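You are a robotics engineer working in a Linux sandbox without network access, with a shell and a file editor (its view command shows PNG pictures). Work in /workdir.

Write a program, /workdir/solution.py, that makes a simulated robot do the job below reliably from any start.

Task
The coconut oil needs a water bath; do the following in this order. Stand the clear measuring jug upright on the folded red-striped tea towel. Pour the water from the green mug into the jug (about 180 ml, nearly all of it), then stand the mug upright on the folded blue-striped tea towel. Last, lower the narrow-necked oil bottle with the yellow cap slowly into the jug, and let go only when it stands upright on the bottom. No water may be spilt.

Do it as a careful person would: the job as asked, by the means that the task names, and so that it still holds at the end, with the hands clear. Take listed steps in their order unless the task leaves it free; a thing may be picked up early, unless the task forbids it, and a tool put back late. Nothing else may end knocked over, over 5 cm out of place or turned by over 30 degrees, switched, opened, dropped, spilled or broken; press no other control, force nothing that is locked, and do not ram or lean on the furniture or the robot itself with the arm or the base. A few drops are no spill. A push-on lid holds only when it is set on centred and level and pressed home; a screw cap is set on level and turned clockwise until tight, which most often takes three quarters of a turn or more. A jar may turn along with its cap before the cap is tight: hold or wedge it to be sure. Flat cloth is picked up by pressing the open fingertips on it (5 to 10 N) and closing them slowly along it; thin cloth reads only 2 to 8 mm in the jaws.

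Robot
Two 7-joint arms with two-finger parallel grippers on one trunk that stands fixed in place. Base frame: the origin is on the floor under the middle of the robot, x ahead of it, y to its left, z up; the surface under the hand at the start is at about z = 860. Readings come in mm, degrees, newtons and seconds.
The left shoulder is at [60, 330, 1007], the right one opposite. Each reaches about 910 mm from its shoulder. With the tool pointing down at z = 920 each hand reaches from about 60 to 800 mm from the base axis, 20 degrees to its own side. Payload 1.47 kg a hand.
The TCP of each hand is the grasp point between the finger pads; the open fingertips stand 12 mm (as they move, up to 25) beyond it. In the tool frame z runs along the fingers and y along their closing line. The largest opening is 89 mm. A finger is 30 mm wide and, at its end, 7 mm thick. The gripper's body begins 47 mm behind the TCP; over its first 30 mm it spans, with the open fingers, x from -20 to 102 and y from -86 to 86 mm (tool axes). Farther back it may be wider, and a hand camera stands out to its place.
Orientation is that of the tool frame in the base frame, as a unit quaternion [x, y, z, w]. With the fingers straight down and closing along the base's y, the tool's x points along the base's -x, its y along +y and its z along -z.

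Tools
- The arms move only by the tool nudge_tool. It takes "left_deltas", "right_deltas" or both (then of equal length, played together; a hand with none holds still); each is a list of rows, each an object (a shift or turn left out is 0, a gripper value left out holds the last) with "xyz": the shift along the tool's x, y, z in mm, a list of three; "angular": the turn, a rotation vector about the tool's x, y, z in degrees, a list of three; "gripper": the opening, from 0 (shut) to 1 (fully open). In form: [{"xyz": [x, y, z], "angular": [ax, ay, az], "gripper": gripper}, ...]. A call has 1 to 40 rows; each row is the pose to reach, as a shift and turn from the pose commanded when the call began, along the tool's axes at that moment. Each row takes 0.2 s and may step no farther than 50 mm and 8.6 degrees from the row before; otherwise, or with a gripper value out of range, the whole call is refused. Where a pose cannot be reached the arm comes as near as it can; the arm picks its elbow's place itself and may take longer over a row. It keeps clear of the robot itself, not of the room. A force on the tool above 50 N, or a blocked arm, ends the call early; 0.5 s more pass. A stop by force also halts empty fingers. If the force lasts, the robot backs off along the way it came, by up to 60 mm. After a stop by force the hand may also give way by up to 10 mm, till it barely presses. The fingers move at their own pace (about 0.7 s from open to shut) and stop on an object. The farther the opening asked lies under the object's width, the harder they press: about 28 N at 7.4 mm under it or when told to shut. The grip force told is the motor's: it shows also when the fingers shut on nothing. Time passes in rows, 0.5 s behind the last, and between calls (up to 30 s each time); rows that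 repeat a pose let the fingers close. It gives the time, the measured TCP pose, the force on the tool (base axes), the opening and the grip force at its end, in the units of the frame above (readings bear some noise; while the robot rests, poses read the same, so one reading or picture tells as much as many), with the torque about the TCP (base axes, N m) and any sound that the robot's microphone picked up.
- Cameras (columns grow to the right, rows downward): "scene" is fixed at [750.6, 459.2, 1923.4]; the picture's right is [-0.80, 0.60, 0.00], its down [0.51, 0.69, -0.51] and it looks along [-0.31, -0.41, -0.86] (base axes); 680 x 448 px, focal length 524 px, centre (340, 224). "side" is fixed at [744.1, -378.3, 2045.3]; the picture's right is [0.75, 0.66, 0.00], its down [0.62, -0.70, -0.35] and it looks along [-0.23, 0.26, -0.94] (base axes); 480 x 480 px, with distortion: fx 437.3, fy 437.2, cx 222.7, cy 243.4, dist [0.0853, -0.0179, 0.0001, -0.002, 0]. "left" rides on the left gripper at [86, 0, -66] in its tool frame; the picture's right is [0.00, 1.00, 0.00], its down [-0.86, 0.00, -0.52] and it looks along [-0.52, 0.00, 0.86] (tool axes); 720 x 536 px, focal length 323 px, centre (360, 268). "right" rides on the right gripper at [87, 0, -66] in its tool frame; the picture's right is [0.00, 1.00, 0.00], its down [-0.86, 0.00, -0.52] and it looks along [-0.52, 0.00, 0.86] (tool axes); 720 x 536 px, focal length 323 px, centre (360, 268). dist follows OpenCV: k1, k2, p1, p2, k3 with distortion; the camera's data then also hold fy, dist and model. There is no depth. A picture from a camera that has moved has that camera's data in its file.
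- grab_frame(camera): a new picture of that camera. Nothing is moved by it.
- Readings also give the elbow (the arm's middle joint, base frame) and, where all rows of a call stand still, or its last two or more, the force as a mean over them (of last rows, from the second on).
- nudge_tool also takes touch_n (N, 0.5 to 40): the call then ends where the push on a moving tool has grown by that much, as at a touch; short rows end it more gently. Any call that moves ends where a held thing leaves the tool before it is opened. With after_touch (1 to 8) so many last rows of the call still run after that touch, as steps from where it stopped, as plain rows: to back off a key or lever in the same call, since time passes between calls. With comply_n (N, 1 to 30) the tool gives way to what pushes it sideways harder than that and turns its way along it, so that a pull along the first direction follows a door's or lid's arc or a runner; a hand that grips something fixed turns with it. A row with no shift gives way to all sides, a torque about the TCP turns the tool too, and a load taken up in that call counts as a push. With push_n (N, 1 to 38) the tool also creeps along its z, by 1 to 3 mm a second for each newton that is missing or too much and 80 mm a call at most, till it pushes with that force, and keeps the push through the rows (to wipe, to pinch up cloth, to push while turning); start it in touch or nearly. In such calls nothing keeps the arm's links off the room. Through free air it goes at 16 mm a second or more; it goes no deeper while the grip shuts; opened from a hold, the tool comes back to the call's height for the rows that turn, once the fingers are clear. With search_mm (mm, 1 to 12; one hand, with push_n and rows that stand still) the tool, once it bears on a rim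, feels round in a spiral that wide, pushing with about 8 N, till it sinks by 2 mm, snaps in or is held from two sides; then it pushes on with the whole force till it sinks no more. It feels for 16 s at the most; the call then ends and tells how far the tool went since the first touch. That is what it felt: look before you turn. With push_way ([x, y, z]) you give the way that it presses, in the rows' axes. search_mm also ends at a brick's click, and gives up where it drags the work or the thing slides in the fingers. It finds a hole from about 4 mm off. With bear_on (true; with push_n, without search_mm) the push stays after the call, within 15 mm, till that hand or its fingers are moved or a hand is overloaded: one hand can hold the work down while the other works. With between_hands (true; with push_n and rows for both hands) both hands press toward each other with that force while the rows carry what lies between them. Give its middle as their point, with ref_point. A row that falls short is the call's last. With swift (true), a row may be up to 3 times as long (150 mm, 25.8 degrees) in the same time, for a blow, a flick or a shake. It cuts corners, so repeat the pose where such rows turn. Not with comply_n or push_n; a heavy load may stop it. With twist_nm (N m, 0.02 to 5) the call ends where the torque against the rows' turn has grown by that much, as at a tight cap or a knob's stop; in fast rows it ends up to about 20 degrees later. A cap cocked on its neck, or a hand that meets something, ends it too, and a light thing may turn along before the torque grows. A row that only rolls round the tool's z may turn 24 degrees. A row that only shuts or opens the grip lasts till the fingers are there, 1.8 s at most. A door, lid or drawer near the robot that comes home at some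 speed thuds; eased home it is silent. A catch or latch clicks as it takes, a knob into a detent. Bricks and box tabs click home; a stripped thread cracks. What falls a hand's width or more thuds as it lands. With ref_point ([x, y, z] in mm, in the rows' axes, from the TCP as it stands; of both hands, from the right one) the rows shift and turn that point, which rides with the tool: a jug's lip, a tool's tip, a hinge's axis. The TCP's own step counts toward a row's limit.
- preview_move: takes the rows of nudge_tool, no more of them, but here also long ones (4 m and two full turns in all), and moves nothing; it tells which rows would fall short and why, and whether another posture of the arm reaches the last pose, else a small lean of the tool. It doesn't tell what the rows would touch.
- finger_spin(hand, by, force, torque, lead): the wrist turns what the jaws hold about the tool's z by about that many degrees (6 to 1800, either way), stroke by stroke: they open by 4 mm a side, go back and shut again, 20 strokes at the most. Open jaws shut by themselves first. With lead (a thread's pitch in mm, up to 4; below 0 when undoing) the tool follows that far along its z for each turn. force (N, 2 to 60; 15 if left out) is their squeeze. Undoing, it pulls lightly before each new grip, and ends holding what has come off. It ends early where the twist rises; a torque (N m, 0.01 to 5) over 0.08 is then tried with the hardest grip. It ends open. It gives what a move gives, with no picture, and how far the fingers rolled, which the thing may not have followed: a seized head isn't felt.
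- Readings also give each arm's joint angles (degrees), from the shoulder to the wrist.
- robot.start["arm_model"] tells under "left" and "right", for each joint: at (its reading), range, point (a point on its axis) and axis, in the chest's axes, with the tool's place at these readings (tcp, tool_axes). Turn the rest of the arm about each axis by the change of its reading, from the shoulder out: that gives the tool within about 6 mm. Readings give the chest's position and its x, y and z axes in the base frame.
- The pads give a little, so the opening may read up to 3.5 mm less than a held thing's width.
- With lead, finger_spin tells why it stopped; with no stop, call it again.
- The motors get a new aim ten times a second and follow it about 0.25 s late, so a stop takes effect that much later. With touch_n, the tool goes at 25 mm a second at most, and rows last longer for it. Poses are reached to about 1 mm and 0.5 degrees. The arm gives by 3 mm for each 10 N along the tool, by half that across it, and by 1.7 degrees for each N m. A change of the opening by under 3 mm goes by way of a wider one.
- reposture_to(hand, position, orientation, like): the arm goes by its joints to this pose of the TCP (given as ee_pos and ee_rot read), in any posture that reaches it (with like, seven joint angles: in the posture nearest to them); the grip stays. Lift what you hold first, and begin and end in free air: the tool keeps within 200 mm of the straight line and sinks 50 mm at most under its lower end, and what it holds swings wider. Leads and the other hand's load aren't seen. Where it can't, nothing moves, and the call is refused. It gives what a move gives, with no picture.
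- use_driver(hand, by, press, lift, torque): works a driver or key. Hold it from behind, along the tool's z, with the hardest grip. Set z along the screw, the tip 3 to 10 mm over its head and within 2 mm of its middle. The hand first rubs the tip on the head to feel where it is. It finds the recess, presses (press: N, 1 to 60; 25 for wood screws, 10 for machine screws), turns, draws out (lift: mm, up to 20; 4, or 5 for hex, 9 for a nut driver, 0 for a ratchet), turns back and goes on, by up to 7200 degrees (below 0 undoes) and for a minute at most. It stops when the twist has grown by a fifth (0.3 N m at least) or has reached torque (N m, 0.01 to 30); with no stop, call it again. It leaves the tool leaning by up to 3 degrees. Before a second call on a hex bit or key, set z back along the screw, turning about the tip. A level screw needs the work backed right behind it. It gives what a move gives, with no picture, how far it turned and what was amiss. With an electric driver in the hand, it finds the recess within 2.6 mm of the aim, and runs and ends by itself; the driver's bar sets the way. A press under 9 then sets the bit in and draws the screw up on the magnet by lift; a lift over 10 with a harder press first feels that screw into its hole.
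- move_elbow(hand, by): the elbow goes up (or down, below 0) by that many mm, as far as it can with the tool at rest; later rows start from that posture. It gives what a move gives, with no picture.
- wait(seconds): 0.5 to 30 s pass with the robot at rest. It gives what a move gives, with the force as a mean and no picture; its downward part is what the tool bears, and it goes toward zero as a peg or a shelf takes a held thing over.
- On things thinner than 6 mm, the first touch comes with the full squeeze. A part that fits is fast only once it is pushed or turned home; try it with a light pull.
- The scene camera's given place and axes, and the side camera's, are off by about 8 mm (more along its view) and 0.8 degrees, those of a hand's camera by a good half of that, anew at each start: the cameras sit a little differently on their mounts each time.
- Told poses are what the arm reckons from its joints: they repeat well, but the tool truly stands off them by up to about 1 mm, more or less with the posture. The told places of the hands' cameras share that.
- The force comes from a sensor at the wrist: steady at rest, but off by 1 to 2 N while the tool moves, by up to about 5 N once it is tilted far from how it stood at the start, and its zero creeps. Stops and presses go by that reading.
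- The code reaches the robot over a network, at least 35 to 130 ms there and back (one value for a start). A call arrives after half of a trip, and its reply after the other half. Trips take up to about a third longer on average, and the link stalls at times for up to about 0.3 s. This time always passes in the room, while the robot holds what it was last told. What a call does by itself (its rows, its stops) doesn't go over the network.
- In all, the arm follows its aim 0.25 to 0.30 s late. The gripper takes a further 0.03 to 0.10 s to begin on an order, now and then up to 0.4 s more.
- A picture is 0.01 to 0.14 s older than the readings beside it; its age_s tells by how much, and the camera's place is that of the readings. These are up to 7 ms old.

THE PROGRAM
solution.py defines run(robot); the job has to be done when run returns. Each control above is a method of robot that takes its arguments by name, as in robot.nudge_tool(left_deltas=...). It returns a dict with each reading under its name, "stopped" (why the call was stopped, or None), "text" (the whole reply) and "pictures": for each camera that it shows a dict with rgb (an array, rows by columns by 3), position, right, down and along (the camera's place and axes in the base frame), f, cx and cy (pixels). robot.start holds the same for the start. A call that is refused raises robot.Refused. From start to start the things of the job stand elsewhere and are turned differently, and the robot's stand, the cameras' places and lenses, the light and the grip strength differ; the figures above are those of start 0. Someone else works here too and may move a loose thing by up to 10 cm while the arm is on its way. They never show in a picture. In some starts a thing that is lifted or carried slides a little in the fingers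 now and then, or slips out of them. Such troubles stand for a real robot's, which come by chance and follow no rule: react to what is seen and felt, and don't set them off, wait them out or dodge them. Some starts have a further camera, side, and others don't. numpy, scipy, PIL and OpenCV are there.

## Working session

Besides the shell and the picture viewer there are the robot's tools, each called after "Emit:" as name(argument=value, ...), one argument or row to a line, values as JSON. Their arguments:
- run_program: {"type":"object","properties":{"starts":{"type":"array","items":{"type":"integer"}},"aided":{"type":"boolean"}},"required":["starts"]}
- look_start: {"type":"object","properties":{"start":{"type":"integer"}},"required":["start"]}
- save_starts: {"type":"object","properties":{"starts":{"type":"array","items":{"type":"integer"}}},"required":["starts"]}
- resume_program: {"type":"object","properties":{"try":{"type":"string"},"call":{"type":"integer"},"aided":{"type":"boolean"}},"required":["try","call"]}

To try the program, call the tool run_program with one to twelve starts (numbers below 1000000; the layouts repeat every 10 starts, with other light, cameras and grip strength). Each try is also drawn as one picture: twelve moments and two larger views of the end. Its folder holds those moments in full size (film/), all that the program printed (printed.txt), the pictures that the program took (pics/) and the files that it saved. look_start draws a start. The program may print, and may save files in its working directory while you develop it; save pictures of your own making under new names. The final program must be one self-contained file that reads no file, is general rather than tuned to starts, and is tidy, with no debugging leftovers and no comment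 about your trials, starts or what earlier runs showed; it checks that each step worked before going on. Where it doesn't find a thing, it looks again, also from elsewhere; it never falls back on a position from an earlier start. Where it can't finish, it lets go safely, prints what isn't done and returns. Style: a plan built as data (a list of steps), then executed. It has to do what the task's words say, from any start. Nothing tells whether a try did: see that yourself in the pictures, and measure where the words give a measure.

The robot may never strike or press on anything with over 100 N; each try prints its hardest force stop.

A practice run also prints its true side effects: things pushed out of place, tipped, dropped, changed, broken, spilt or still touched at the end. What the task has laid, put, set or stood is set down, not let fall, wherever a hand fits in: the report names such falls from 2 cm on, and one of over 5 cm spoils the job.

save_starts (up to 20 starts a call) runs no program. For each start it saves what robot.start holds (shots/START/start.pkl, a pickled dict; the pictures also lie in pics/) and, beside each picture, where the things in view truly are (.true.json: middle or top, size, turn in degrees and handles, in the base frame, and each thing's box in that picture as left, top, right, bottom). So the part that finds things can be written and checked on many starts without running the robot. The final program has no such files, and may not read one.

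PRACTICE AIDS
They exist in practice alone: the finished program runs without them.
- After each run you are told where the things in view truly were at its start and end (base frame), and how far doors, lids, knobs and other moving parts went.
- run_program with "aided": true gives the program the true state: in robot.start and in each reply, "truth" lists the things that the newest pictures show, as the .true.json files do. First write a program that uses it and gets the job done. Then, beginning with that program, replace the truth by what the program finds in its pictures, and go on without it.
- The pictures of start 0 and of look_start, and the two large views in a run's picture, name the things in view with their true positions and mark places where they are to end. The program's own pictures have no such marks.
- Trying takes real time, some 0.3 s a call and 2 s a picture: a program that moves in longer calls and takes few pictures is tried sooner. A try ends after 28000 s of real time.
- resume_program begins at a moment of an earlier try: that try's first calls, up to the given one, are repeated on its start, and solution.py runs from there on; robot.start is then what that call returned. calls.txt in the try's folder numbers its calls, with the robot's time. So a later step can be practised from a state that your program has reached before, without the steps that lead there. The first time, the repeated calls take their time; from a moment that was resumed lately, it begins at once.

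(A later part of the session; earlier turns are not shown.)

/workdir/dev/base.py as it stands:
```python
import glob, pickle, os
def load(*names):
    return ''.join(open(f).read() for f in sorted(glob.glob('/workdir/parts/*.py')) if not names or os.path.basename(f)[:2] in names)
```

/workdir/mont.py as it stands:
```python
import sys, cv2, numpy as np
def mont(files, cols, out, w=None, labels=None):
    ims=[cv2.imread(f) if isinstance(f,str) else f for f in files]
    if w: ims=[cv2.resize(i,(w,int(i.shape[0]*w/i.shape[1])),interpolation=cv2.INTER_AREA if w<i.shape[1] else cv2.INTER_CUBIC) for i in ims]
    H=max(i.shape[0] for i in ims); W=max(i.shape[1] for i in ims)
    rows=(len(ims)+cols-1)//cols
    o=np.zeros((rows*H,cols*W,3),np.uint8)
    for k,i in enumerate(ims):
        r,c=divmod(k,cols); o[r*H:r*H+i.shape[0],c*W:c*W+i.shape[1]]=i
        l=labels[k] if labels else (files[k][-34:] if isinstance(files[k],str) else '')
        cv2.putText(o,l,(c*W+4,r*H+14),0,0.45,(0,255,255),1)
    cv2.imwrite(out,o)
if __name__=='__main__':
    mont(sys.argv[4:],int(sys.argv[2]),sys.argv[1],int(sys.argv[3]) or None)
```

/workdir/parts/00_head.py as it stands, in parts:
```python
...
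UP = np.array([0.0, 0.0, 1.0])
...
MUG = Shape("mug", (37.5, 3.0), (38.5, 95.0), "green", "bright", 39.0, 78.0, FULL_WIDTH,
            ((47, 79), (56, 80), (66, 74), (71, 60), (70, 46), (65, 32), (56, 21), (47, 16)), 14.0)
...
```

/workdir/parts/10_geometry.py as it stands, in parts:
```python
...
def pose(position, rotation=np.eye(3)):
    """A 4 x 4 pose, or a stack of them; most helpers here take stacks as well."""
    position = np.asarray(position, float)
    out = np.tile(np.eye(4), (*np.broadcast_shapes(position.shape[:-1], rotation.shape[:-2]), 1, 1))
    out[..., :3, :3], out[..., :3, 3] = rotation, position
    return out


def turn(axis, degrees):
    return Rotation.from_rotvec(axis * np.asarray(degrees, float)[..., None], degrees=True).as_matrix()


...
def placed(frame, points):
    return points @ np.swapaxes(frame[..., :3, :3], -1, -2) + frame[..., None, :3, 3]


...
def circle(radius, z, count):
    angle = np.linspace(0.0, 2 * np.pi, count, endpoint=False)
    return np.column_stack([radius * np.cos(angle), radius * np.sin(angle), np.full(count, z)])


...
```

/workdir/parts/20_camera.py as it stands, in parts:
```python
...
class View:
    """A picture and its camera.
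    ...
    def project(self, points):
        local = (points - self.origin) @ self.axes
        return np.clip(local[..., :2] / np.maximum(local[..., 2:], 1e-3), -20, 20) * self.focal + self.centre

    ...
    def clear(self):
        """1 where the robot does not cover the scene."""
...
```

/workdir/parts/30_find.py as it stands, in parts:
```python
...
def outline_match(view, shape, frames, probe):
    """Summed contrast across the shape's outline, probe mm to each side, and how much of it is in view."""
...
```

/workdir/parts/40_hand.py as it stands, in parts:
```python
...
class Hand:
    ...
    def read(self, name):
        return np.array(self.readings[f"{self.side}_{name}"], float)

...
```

Emit:
run_program(
  starts=[2,1],
  aided=true,
)

```text
start 2: the program ran to its end; ended at 264 s after 154 calls; force stops 0; side effects: none; picture: runs/008_start2/film.png
truly, at the start (base frame, mm): measuring jug middle [429.0, 136.0, 932.0], turned 88.0 degrees; folded tea towel middle [425.0, -177.0, 868.0], turned 179.0 degrees; mug middle [439.0, -470.0, 907.0], turned 109.0 degrees; folded tea towel middle [498.0, 428.0, 868.0], turned -39.0 degrees; oil bottle middle [730.0, -97.0, 960.0], turned -86.0 degrees; jug top [428.0, 121.0, 864.0], turned 88.0 degrees; oil bottle cap middle [730.0, -97.0, 1055.0], turned -86.0 degrees; tea cup middle [737.0, -212.0, 1068.0], turned -176.0 degrees; small dip bowl middle [625.0, -136.0, 879.0], turned -84.0 degrees
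truly, at the end (base frame, mm): measuring jug middle [428.0, 134.0, 932.0], turned 91.0 degrees; folded tea towel middle [425.0, -177.0, 868.0], turned 179.0 degrees; mug middle [439.0, -470.0, 907.0], turned 109.0 degrees; folded tea towel middle [498.0, 428.0, 868.0], turned -39.0 degrees; oil bottle middle [730.0, -97.0, 960.0], turned -86.0 degrees; jug top [428.0, 119.0, 864.0], turned 91.0 degrees; oil bottle cap middle [730.0, -97.0, 1055.0], turned -86.0 degrees; steel plate middle [827.0, -351.0, 1191.0], turned -62.0 degrees; glass plate middle [826.0, -335.0, 1190.0], turned -51.0 degrees; dinner plate middle [825.0, -313.0, 1195.0], turned -44.0 degrees; dinner plate middle [824.0, -292.0, 1195.0], turned -38.0 degrees; tea cup middle [737.0, -212.0, 1068.0], turned -176.0 degrees; lunch plate middle [830.0, -381.0, 1176.0], turned -59.0 degrees; small dip bowl middle [625.0, -136.0, 879.0], turned -84.0 degrees
he force on the tool changed by as much as was asked; the commanded pose now lies on the row's line, as far along as the tool got
[168s #97 v10] rim90 jug foot [430. 120. 861.] tilt 0 | true-est [-0.1 -0.5 -1.4] tilt 0 [ 0.  -0.2  0.1] 
[180s #103 v10] travel left [ 16.7   3.8   9.3  87.6   1.1  92.2 114.9] [ 25.6   3.5   0.   87.8   1.6  92.2 114.6] 
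rim-90 width 5.9 27.6 [ 0.5 -0.   0.3]
[190s #110 v11] rim-90 jug foot [430. 120. 880.] tilt 0 | true-est [ 0.2 -0.  -0.7] tilt 1 
[193s #111 v11] rim-90 jug foot [430. 120. 880.] tilt 0 | true-est [ 0.2 -0.  -0.7] tilt 1 [   5.    7. -155.] [-40. -60.   0.] 
[195s #113 v12] rim-90 jug foot [430. 119. 909.] tilt 0 | true-est [ 0.7 -0.1 -1. ] tilt 0 5.90 
   STOP #115 stopped in row 9 (left hand): the force on the tool changed by as much as was asked; the commanded pose now lies on the row's line, as far along as the tool got
[201s #116 v12] rim-90 jug foot [430. 119. 860.] tilt 0 | true-est [-0.2  0.3 -0.8] tilt 0 [0.2 0.3 0.2] 
[212s #122 v12] travel left [ 36.2 -12.3   2.6 105.8  -3.   86.1  -7.2] [ 39.3 -12.4   0.1 105.9  -3.8  86.   -6.4] 
rim135 width 5.6 27.2 [-0.5 -0.1 -0. ]
[222s #129 v13] rim135 jug foot [430. 119. 880.] tilt 0 | true-est [-1.4 -0.  -0.4] tilt 0 
[224s #130 v13] rim135 jug foot [430. 119. 880.] tilt 0 | true-est [-1.4 -0.  -0.3] tilt 0 [  -2.    2. -183.] [-80.  70.   0.] 
[227s #132 v14] rim135 jug foot [430. 119. 910.] tilt 0 | true-est [-2.1  0.1 -0.8] tilt 1 5.60 
   STOP #134 stopped in row 9 (left hand): the force on the tool changed by as much as was asked; the commanded pose now lies on the row's line, as far along as the tool got
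[232s #135 v14] rim135 jug foot [430. 119. 861.] tilt 0 | true-est [-2.   0.1 -0.2] tilt 0 [ 0.1 -0.1 -1.4] 
[240s #139 v14] travel left [ 22.5 -23.3   3.5 116.2   2.5  83.4  71.8] [ 27.  -23.3  -0.1 116.3   1.1  83.4  72.9] 
rim45 width 5.9 27.4 [-0.3 -0.3 -0.1]
[250s #146 v15] rim45 jug foot [428. 119. 880.] tilt 0 | true-est [-0.  -0.1  0.3] tilt 0 
[253s #147 v15] rim45 jug foot [428. 119. 880.] tilt 0 | true-est [-0.9  0.  -0.4] tilt 0 [   8.    0. -161.] [ 30.  70. -10.] 
[255s #149 v16] rim45 jug foot [429. 119. 910.] tilt 0 | true-est [ 0.1 -0.1 -0.6] tilt 0 5.90 
   STOP #151 stopped in row 9 (left hand): the force on the tool changed by as much as was asked; the commanded pose now lies on the row's line, as far along as the tool got
[261s #152 v16] rim45 jug foot [428. 118. 860.] tilt 0 | true-est [-0.2  0.5  0.3] tilt 0 [ 0.  -0.2 -1.3]

start 1: the program ran to its end; ended at 178 s after 101 calls; force stops 0; side effects: none; picture: runs/008_start1/film.png
truly, at the start (base frame, mm): measuring jug middle [591.0, 88.0, 932.0], turned -91.0 degrees; folded tea towel middle [460.0, -182.0, 868.0], turned 94.0 degrees; mug middle [408.0, -505.0, 907.0], turned 140.0 degrees; folded tea towel middle [549.0, 308.0, 868.0], turned 151.0 degrees; oil bottle middle [659.0, -60.0, 960.0], turned -13.0 degrees; jug top [591.0, 103.0, 864.0], turned -91.0 degrees; oil bottle cap middle [659.0, -60.0, 1055.0], turned -13.0 degrees
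truly, at the end (base frame, mm): measuring jug middle [591.0, 82.0, 932.0], turned -89.0 degrees; folded tea towel middle [460.0, -182.0, 868.0], turned 94.0 degrees; mug middle [408.0, -505.0, 907.0], turned 140.0 degrees; folded tea towel middle [549.0, 308.0, 868.0], turned 151.0 degrees; oil bottle middle [659.0, -60.0, 960.0], turned -13.0 degrees; jug top [590.0, 96.0, 864.0], turned -89.0 degrees; oil bottle cap middle [659.0, -60.0, 1055.0], turned -13.0 degrees; aluminium pot lid middle [868.0, 49.0, 983.0], turned -90.0 degrees; aluminium pot middle [868.0, 52.0, 927.0], turned -90.0 degrees; wide serving bowl middle [868.0, 52.0, 895.0], turned -90.0 degrees; grinder jar lid middle [880.0, 358.0, 1001.0], turned -142.0 degrees; grinder jar middle [859.0, 342.0, 921.0], turned -142.0 degrees; beater middle [880.0, 358.0, 896.0], turned to -0.0 degrees (shut 0.0, open 360.0); small dip bowl middle [675.0, -186.0, 879.0], turned -84.0 degrees; tea cup middle [787.0, -262.0, 1068.0], turned -176.0 degrees; chilli packet middle [879.0, -168.0, 929.0], turned -96.0 degrees
truly, parts that move: beater turns from 0 (shut) to 360 (open) degrees: -0 at the start, -0 to -0 on the way, -0 at the end
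uch as was asked; the commanded pose now lies on the row's line, as far along as the tool got
[78s #42 v4] h90in jug foot [589.  97. 860.] tilt 0 | true-est [ 0.8 -0.5  0.2] tilt 0 [ 0.4 -0.3 -0. ] 
[91s #48 v4] travel left [ 26.3  45.   18.1  27.  -13.4 108.9 -55.9] [ 31.3  45.8  -0.   24.6   0.  109.7 -59.7] 
h90b width 21.9 28.0 [ 0.2 -0.2 -0.1]
[101s #55 v5] h90b jug foot [590.  95. 879.] tilt 0 | true-est [-0.3  0.4 -1. ] tilt 1 
[104s #56 v5] h90b jug foot [590.  95. 879.] tilt 0 | true-est [-0.3  0.4 -0.9] tilt 1 [  -5.  -30. -165.] [-100.  -30.    0.] 
[106s #58 v6] h90b jug foot [590.  97. 910.] tilt 0 | true-est [-0.3  0.2 -1.8] tilt 1 21.90 
   STOP #60 stopped in row 9 (left hand): the force on the tool changed by as much as was asked; the commanded pose now lies on the row's line, as far along as the tool got
[112s #61 v6] h90b jug foot [590.  96. 861.] tilt 1 | true-est [-0.5  1.1 -1.7] tilt 0 [-0.  -0.7  0.2] 
h60in no [65.9] [45.2]
rim90 no [32.6] [6.8]
[120s #67 v6] travel left [ 26.2   7.7   0.6  84.1  -1.5  84.9 -64. ] [ 26.9   7.7  -0.1  84.1  -1.7  84.8 -64. ] 
rim-90 width 5.9 27.8 [-0.6 -0.   0.2]
[130s #74 v7] rim-90 jug foot [590.  97. 880.] tilt 0 | true-est [-0.5 -0.2 -0.5] tilt 1 
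[133s #75 v7] rim-90 jug foot [590.  97. 880.] tilt 0 | true-est [-0.5 -0.2 -0.3] tilt 1 [ -19.  -13. -173.] [40. 60. 10.] 
[135s #77 v8] rim-90 jug foot [589.  97. 910.] tilt 0 | true-est [-0.5  0.9 -6.4] tilt 1 5.90 
   STOP #79 stopped in row 6 (left hand): the force on the tool changed by as much as was asked; the commanded pose now lies on the row's line, as far along as the tool got
[140s #80 v8] rim-90 jug foot [590.  97. 867.] tilt 0 | true-est [-0.5  1.  -6.1] tilt 0 [-0.  -0.1 -0.4] 
[154s #86 v8] travel left [ 16.7  36.    1.2  41.5   2.7 104.3 153.2] [ 17.   36.    0.4  41.5   3.2 104.3 153.1] 
rim135 width 5.7 27.7 [-0.   0.3 -0. ]
[164s #93 v9] rim135 jug foot [589.  99. 880.] tilt 0 | true-est [ 2.  -1.4 -0.1] tilt 1 
[167s #94 v9] rim135 jug foot [589.  99. 880.] tilt 0 | true-est [ 2.  -1.4 -0.1] tilt 1 [  -4.    5. -174.] [  20. -100.   10.] 
[169s #96 v10] rim135 jug foot [588.  99. 910.] tilt 0 | true-est [ 1.7 -0.5 -0.6] tilt 1 5.70 
   STOP #98 stopped in row 9 (left hand): the force on the tool changed by as much as was asked; the commanded pose now lies on the row's line, as far along as the tool got
[175s #99 v10] rim135 jug foot [589.  97. 860.] tilt 0 | true-est [ 1.9 -0.5 -0.6] tilt 0 [-0.2  0.1  0.1] 
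rim45 no [34.8] [6.7]
```

```bash
cd /workdir && for s in 2 1; do echo == $s; grep -v "travel\|STOP" runs/008_start$s/printed.txt | cut -c1-200; done
```

```text
== 2
h90 width 22.0 27.8 [ 0.2 -0.1  0. ]
[35s #17 v1] h90 jug foot [428. 121. 880.] tilt 0 | true-est [  0.1   2.  -11.9] tilt 8 
[37s #18 v1] h90 jug foot [428. 121. 880.] tilt 0 | true-est [  0.2   2.1 -11.9] tilt 8 [  7.  27. -92.] [ 40. -10.   0.] 
[42s #22 v2] h90 jug foot [430. 121. 860.] tilt 0 | true-est [-1.  -0.5  0.2] tilt 0 [-0.  -0.3  0.6] 
h90in width 22.0 28.1 [ 0.2  0.  -0. ]
[65s #35 v3] h90in jug foot [429. 119. 879.] tilt 0 | true-est [ 0.   2.7 -9.9] tilt 7 
[67s #36 v3] h90in jug foot [429. 119. 879.] tilt 0 | true-est [ 0.1  2.7 -9.7] tilt 7 [  -8.  -12. -175.] [130. -20. -20.] 
[73s #40 v4] h90in jug foot [429. 121. 860.] tilt 0 | true-est [-0.4 -0.7  0.2] tilt 0 [ 0.2 -0.   0.2] 
h90b width 22.0 27.7 [-0.1  0.1 -0.1]
[95s #53 v5] h90b jug foot [429. 119. 880.] tilt 0 | true-est [-0.   0.7 -0.8] tilt 0 
[98s #54 v5] h90b jug foot [429. 119. 880.] tilt 0 | true-est [-0.   0.6 -0.6] tilt 0 [  -4.   23. -183.] [ 70. -10. -10.] 
[100s #56 v6] h90b jug foot [428. 120. 910.] tilt 0 | true-est [ 0.1 -0.2 -0.3] tilt 0 22.00 
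[106s #59 v6] h90b jug foot [429. 120. 860.] tilt 0 | true-est [-0.6  0.2 -0.9] tilt 0 [-0.1  0.2  0.1] 
h60in width 21.6 27.5 [0.  0.  0.1]
[129s #72 v7] h60in jug foot [430. 121. 879.] tilt 0 | true-est [ 1.1 -0.3  0.1] tilt 1 
[131s #73 v7] h60in jug foot [430. 121. 879.] tilt 0 | true-est [ 0.3 -0.3  0.1] tilt 1 [  22.  -10. -167.] [140.  30. -30.] 
[133s #75 v8] h60in jug foot [428. 120. 910.] tilt 0 | true-est [ 1.   0.1 -0.6] tilt 0 21.60 
[139s #78 v8] h60in jug foot [429. 120. 860.] tilt 0 | true-est [ 0.2 -0.2  0.3] tilt 0 [ 0.3 -0.2  0.2] 
rim90 width 5.9 27.4 [ 0.5  0.1 -0. ]
[158s #91 v9] rim90 jug foot [429. 120. 880.] tilt 0 | true-est [-0.2 -0.7 -1.1] tilt 0 
[160s #92 v9] rim90 jug foot [429. 120. 880.] tilt 0 | true-est [-0.3  0.2 -1.1] tilt 1 [   4.  -11. -158.] [  0. 100.   0.] 
[163s #94 v10] rim90 jug foot [430. 121. 910.] tilt 0 | true-est [-0.5 -0.4 -1.4] tilt 1 5.90 
[168s #97 v10] rim90 jug foot [430. 120. 861.] tilt 0 | true-est [-0.1 -0.5 -1.4] tilt 0 [ 0.  -0.2  0.1] 
rim-90 width 5.9 27.6 [ 0.5 -0.   0.3]
[190s #110 v11] rim-90 jug foot [430. 120. 880.] tilt 0 | true-est [ 0.2 -0.  -0.7] tilt 1 
[193s #111 v11] rim-90 jug foot [430. 120. 880.] tilt 0 | true-est [ 0.2 -0.  -0.7] tilt 1 [   5.    7. -155.] [-40. -60.   0.] 
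[195s #113 v12] rim-90 jug foot [430. 119. 909.] tilt 0 | true-est [ 0.7 -0.1 -1. ] tilt 0 5.90 
[201s #116 v12] rim-90 jug foot [430. 119. 860.] tilt 0 | true-est [-0.2  0.3 -0.8] tilt 0 [0.2 0.3 0.2] 
rim135 width 5.6 27.2 [-0.5 -0.1 -0. ]
[222s #129 v13] rim135 jug foot [430. 119. 880.] tilt 0 | true-est [-1.4 -0.  -0.4] tilt 0 
[224s #130 v13] rim135 jug foot [430. 119. 880.] tilt 0 | true-est [-1.4 -0.  -0.3] tilt 0 [  -2.    2. -183.] [-80.  70.   0.] 
[227s #132 v14] rim135 jug foot [430. 119. 910.] tilt 0 | true-est [-2.1  0.1 -0.8] tilt 1 5.60 
[232s #135 v14] rim135 jug foot [430. 119. 861.] tilt 0 | true-est [-2.   0.1 -0.2] tilt 0 [ 0.1 -0.1 -1.4] 
rim45 width 5.9 27.4 [-0.3 -0.3 -0.1]
[250s #146 v15] rim45 jug foot [428. 119. 880.] tilt 0 | true-est [-0.  -0.1  0.3] tilt 0 
[253s #147 v15] rim45 jug foot [428. 119. 880.] tilt 0 | true-est [-0.9  0.  -0.4] tilt 0 [   8.    0. -161.] [ 30.  70. -10.] 
[255s #149 v16] rim45 jug foot [429. 119. 910.] tilt 0 | true-est [ 0.1 -0.1 -0.6] tilt 0 5.90 
[261s #152 v16] rim45 jug foot [428. 118. 860.] tilt 0 | true-est [-0.2  0.5  0.3] tilt 0 [ 0.  -0.2 -1.3] 
== 1
h90 width 21.9 27.6 [-0.  -0.1  0.1]
[35s #17 v1] h90 jug foot [591. 103. 880.] tilt 0 | true-est [  0.2  -7.9 -19.6] tilt 0 
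[37s #18 v1] h90 jug foot [591. 103. 880.] tilt 0 | true-est [  0.3  -7.9 -19.7] tilt 0 [  2.  15. -94.] [-30.  10. -10.] 
[40s #20 v2] h90 jug foot [592. 103. 909.] tilt 0 | true-est [ -0.4  -8.5 -19.8] tilt 1 21.60 
[44s #23 v2] h90 jug foot [591. 102. 879.] tilt 0 | true-est [ -0.7  -7.1 -18.2] tilt 1 [ 0.1 -0.3 -0. ] 
h90in width 21.9 28.2 [0.1 0.  0. ]
[67s #36 v3] h90in jug foot [590.  96. 879.] tilt 0 | true-est [ 0.4 -0.4  0.3] tilt 0 
[70s #37 v3] h90in jug foot [589.  96. 879.] tilt 0 | true-est [0.5 0.6 0.3] tilt 0 [  -6.    3. -172.] [-120.  -50.    0.] 
[72s #39 v4] h90in jug foot [589.  98. 910.] tilt 0 | true-est [0.3 0.2 0.4] tilt 1 21.90 
[78s #42 v4] h90in jug foot [589.  97. 860.] tilt 0 | true-est [ 0.8 -0.5  0.2] tilt 0 [ 0.4 -0.3 -0. ] 
h90b width 21.9 28.0 [ 0.2 -0.2 -0.1]
[101s #55 v5] h90b jug foot [590.  95. 879.] tilt 0 | true-est [-0.3  0.4 -1. ] tilt 1 
[104s #56 v5] h90b jug foot [590.  95. 879.] tilt 0 | true-est [-0.3  0.4 -0.9] tilt 1 [  -5.  -30. -165.] [-100.  -30.    0.] 
[106s #58 v6] h90b jug foot [590.  97. 910.] tilt 0 | true-est [-0.3  0.2 -1.8] tilt 1 21.90 
[112s #61 v6] h90b jug foot [590.  96. 861.] tilt 1 | true-est [-0.5  1.1 -1.7] tilt 0 [-0.  -0.7  0.2] 
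h60in no [65.9] [45.2]
rim90 no [32.6] [6.8]
rim-90 width 5.9 27.8 [-0.6 -0.   0.2]
[130s #74 v7] rim-90 jug foot [590.  97. 880.] tilt 0 | true-est [-0.5 -0.2 -0.5] tilt 1 
[133s #75 v7] rim-90 jug foot [590.  97. 880.] tilt 0 | true-est [-0.5 -0.2 -0.3] tilt 1 [ -19.  -13. -173.] [40. 60. 10.] 
[135s #77 v8] rim-90 jug foot [589.  97. 910.] tilt 0 | true-est [-0.5  0.9 -6.4] tilt 1 5.90 
[140s #80 v8] rim-90 jug foot [590.  97. 867.] tilt 0 | true-est [-0.5  1.  -6.1] tilt 0 [-0.  -0.1 -0.4] 
rim135 width 5.7 27.7 [-0.   0.3 -0. ]
[164s #93 v9] rim135 jug foot [589.  99. 880.] tilt 0 | true-est [ 2.  -1.4 -0.1] tilt 1 
[167s #94 v9] rim135 jug foot [589.  99. 880.] tilt 0 | true-est [ 2.  -1.4 -0.1] tilt 1 [  -4.    5. -174.] [  20. -100.   10.] 
[169s #96 v10] rim135 jug foot [588.  99. 910.] tilt 0 | true-est [ 1.7 -0.5 -0.6] tilt 1 5.70 
[175s #99 v10] rim135 jug foot [589.  97. 860.] tilt 0 | true-est [ 1.9 -0.5 -0.6] tilt 0 [-0.2  0.1  0.1] 
rim45 no [34.8] [6.7]
```

```bash
cd /workdir && cat dev/ov.py | head -60; cat > dev/rv.py <<'EOF'
# exec after load(): views of a run
import pickle, glob, json, os
def run_views(run):
    D = pickle.load(open(f'/workdir/runs/{run}/dev.pkl', 'rb'))
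    files = sorted(f for f in glob.glob(f'/workdir/runs/{run}/pics/*.png') if not os.path.basename(f).startswith('000_'))
    files.sort(key=lambda f: int(os.path.basename(f).split('_')[0]))
    assert len(files) == len(D['views']), (len(files), len(D['views']))
    def get(i):
        m = D['views'][i]
        pic = dict(m['picture'], rgb=cv2.imread(files[i])[..., ::-1])
        v = View(pic, D['mount'][m['side']], m['boxes'], m['balls']); v.meta = m; v.file = files[i]
        return v
    return D, get
def draw(v, shape, frame, col=(0, 255, 255), im=None, up=1):
    if im is None: im = cv2.resize(v.rgb[..., ::-1], None, fx=up, fy=up, interpolation=cv2.INTER_CUBIC).copy()
    for c in (shape.foot, shape.rim):
        for p in (v.project(placed(frame, circle(*c, 40))) + .5) * up: cv2.circle(im, (int(p[0]), int(p[1])), 1, col, -1)
    if shape.handle:
        for p in (v.project(placed(frame, shape.handle_line)) + .5) * up: cv2.circle(im, (int(p[0]), int(p[1])), 1, col, -1)
    return im
EOF
cat > /tmp/a.py <<'EOF'
import sys; sys.path.insert(0,'/workdir'); sys.path.insert(0,'/workdir/dev')
from base import *; from mont import mont
exec(load('00','10','20','30')); exec(open('/workdir/dev/rv.py').read())
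D,get=run_views('007_start2')
ims=[];L=[]
for i in range(44,50):
    v=get(i); t=v.meta['truth']['mug']; F=pose(t[0],turn(UP,t[1]))
    c,w=outline_match(v,MUG,F[None],3.0)
    im=draw(v,MUG,F); im=(im*(0.6+0.4*v.clear[...,None])).astype('u1'); ims.append(im); L.append(f'{i} {v.meta["side"]} {c[0]/max(w[0],.01):.2f} w{w[0]:.2f}')
mont(ims,3,'/workdir/viz/a.png',600,L)
EOF
python3 /tmp/a.py
```

```text
import sys; sys.path.insert(0,'/workdir/dev'); sys.path.insert(0,'/workdir')
from base import *
from mont import mont
exec(load('00','10','20','30'))
def truth(T):
    o={}
    for x in T:
        n=x['name']
        if n=='folded tea towel': n='red' if x['centre'][1]<150 else 'blue'
        if n=='measuring jug': o['jug']=pose(np.r_[x['centre'][:2],x['foot_top_z'][0]]-15*heading(x['yaw']),turn(UP,x['yaw']))
        elif n=='mug': o['mug']=pose(np.r_[x['centre'][:2],x['foot_top_z'][0]]-19*heading(x['yaw']),turn(UP,x['yaw']))
        elif n=='oil bottle': o['bottle']=pose(np.r_[x['centre'][:2],x['foot_top_z'][0]],turn(UP,x['yaw']))
        elif n in('red','blue'): o[n]=pose(np.r_[x['centre'][:2],860],turn(UP,x['yaw']))
    return o
def crop(v,curves,pad=25,size=480,cols=None):
    px=[v.project(np.asarray(c,float)) for c in curves]; a=np.vstack(px); c=(a.min(0)+a.max(0))/2; h=(a.max(0)-a.min(0)).max()/2+pad
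    k=size/(2*h); M=np.array([[k,0,-k*(c[0]-h)],[0,k,-k*(c[1]-h)]])
    im=cv2.warpAffine(v.rgb[...,::-1].copy(),M,(size,size),flags=cv2.INTER_CUBIC)
    for i,p in enumerate(px):
        for q in p@M[:,:2].T+M[:,2]: cv2.circle(im,tuple(np.round(q*4).astype(int)),5,(cols[i] if cols else (255,0,255)),-1,cv2.LINE_AA,2)
    return im
def ortho(v,frame,u0,u1,w0,w1,k=3,off=0,grid=20):
    U,W=np.meshgrid(np.arange(u0,u1,1/k),np.arange(w1,w0,-1/k))
    px=v.project(placed(frame,np.stack([U,0*U+off,W],-1)))
    im=cv2.remap(v.rgb[...,::-1].copy(),px[...,0].astype('f4'),px[...,1].astype('f4'),cv2.INTER_CUBIC)
    for u in range(int(np.ceil(u0/grid))*grid,u1,grid):
        for w in range(int(np.ceil(w0/grid))*grid,w1,grid):
            cv2.circle(im,(int((u-u0)*k),int((w1-w)*k)),2,(0,255,255) if u and w else (0,0,255),-1)
    return im

def mkview(s,M,start=None):
    w=s['all'][s['cam']][2] if 'all' in s else 88.8
    balls=[]
    if 'all' in s and start is not None:
        for h,(T,q,wd) in s['all'].items():
            balls.append(link_balls(Chain(start,h).forward(q[None])[1])[0])
            if h!=s['cam']: balls.append(moved_balls(T,hand_balls(wd)))
    return View(s,M[s['cam']],[placed(s['T'],b) for b in finger_boxes(w)],np.vstack(balls) if balls else ())
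```

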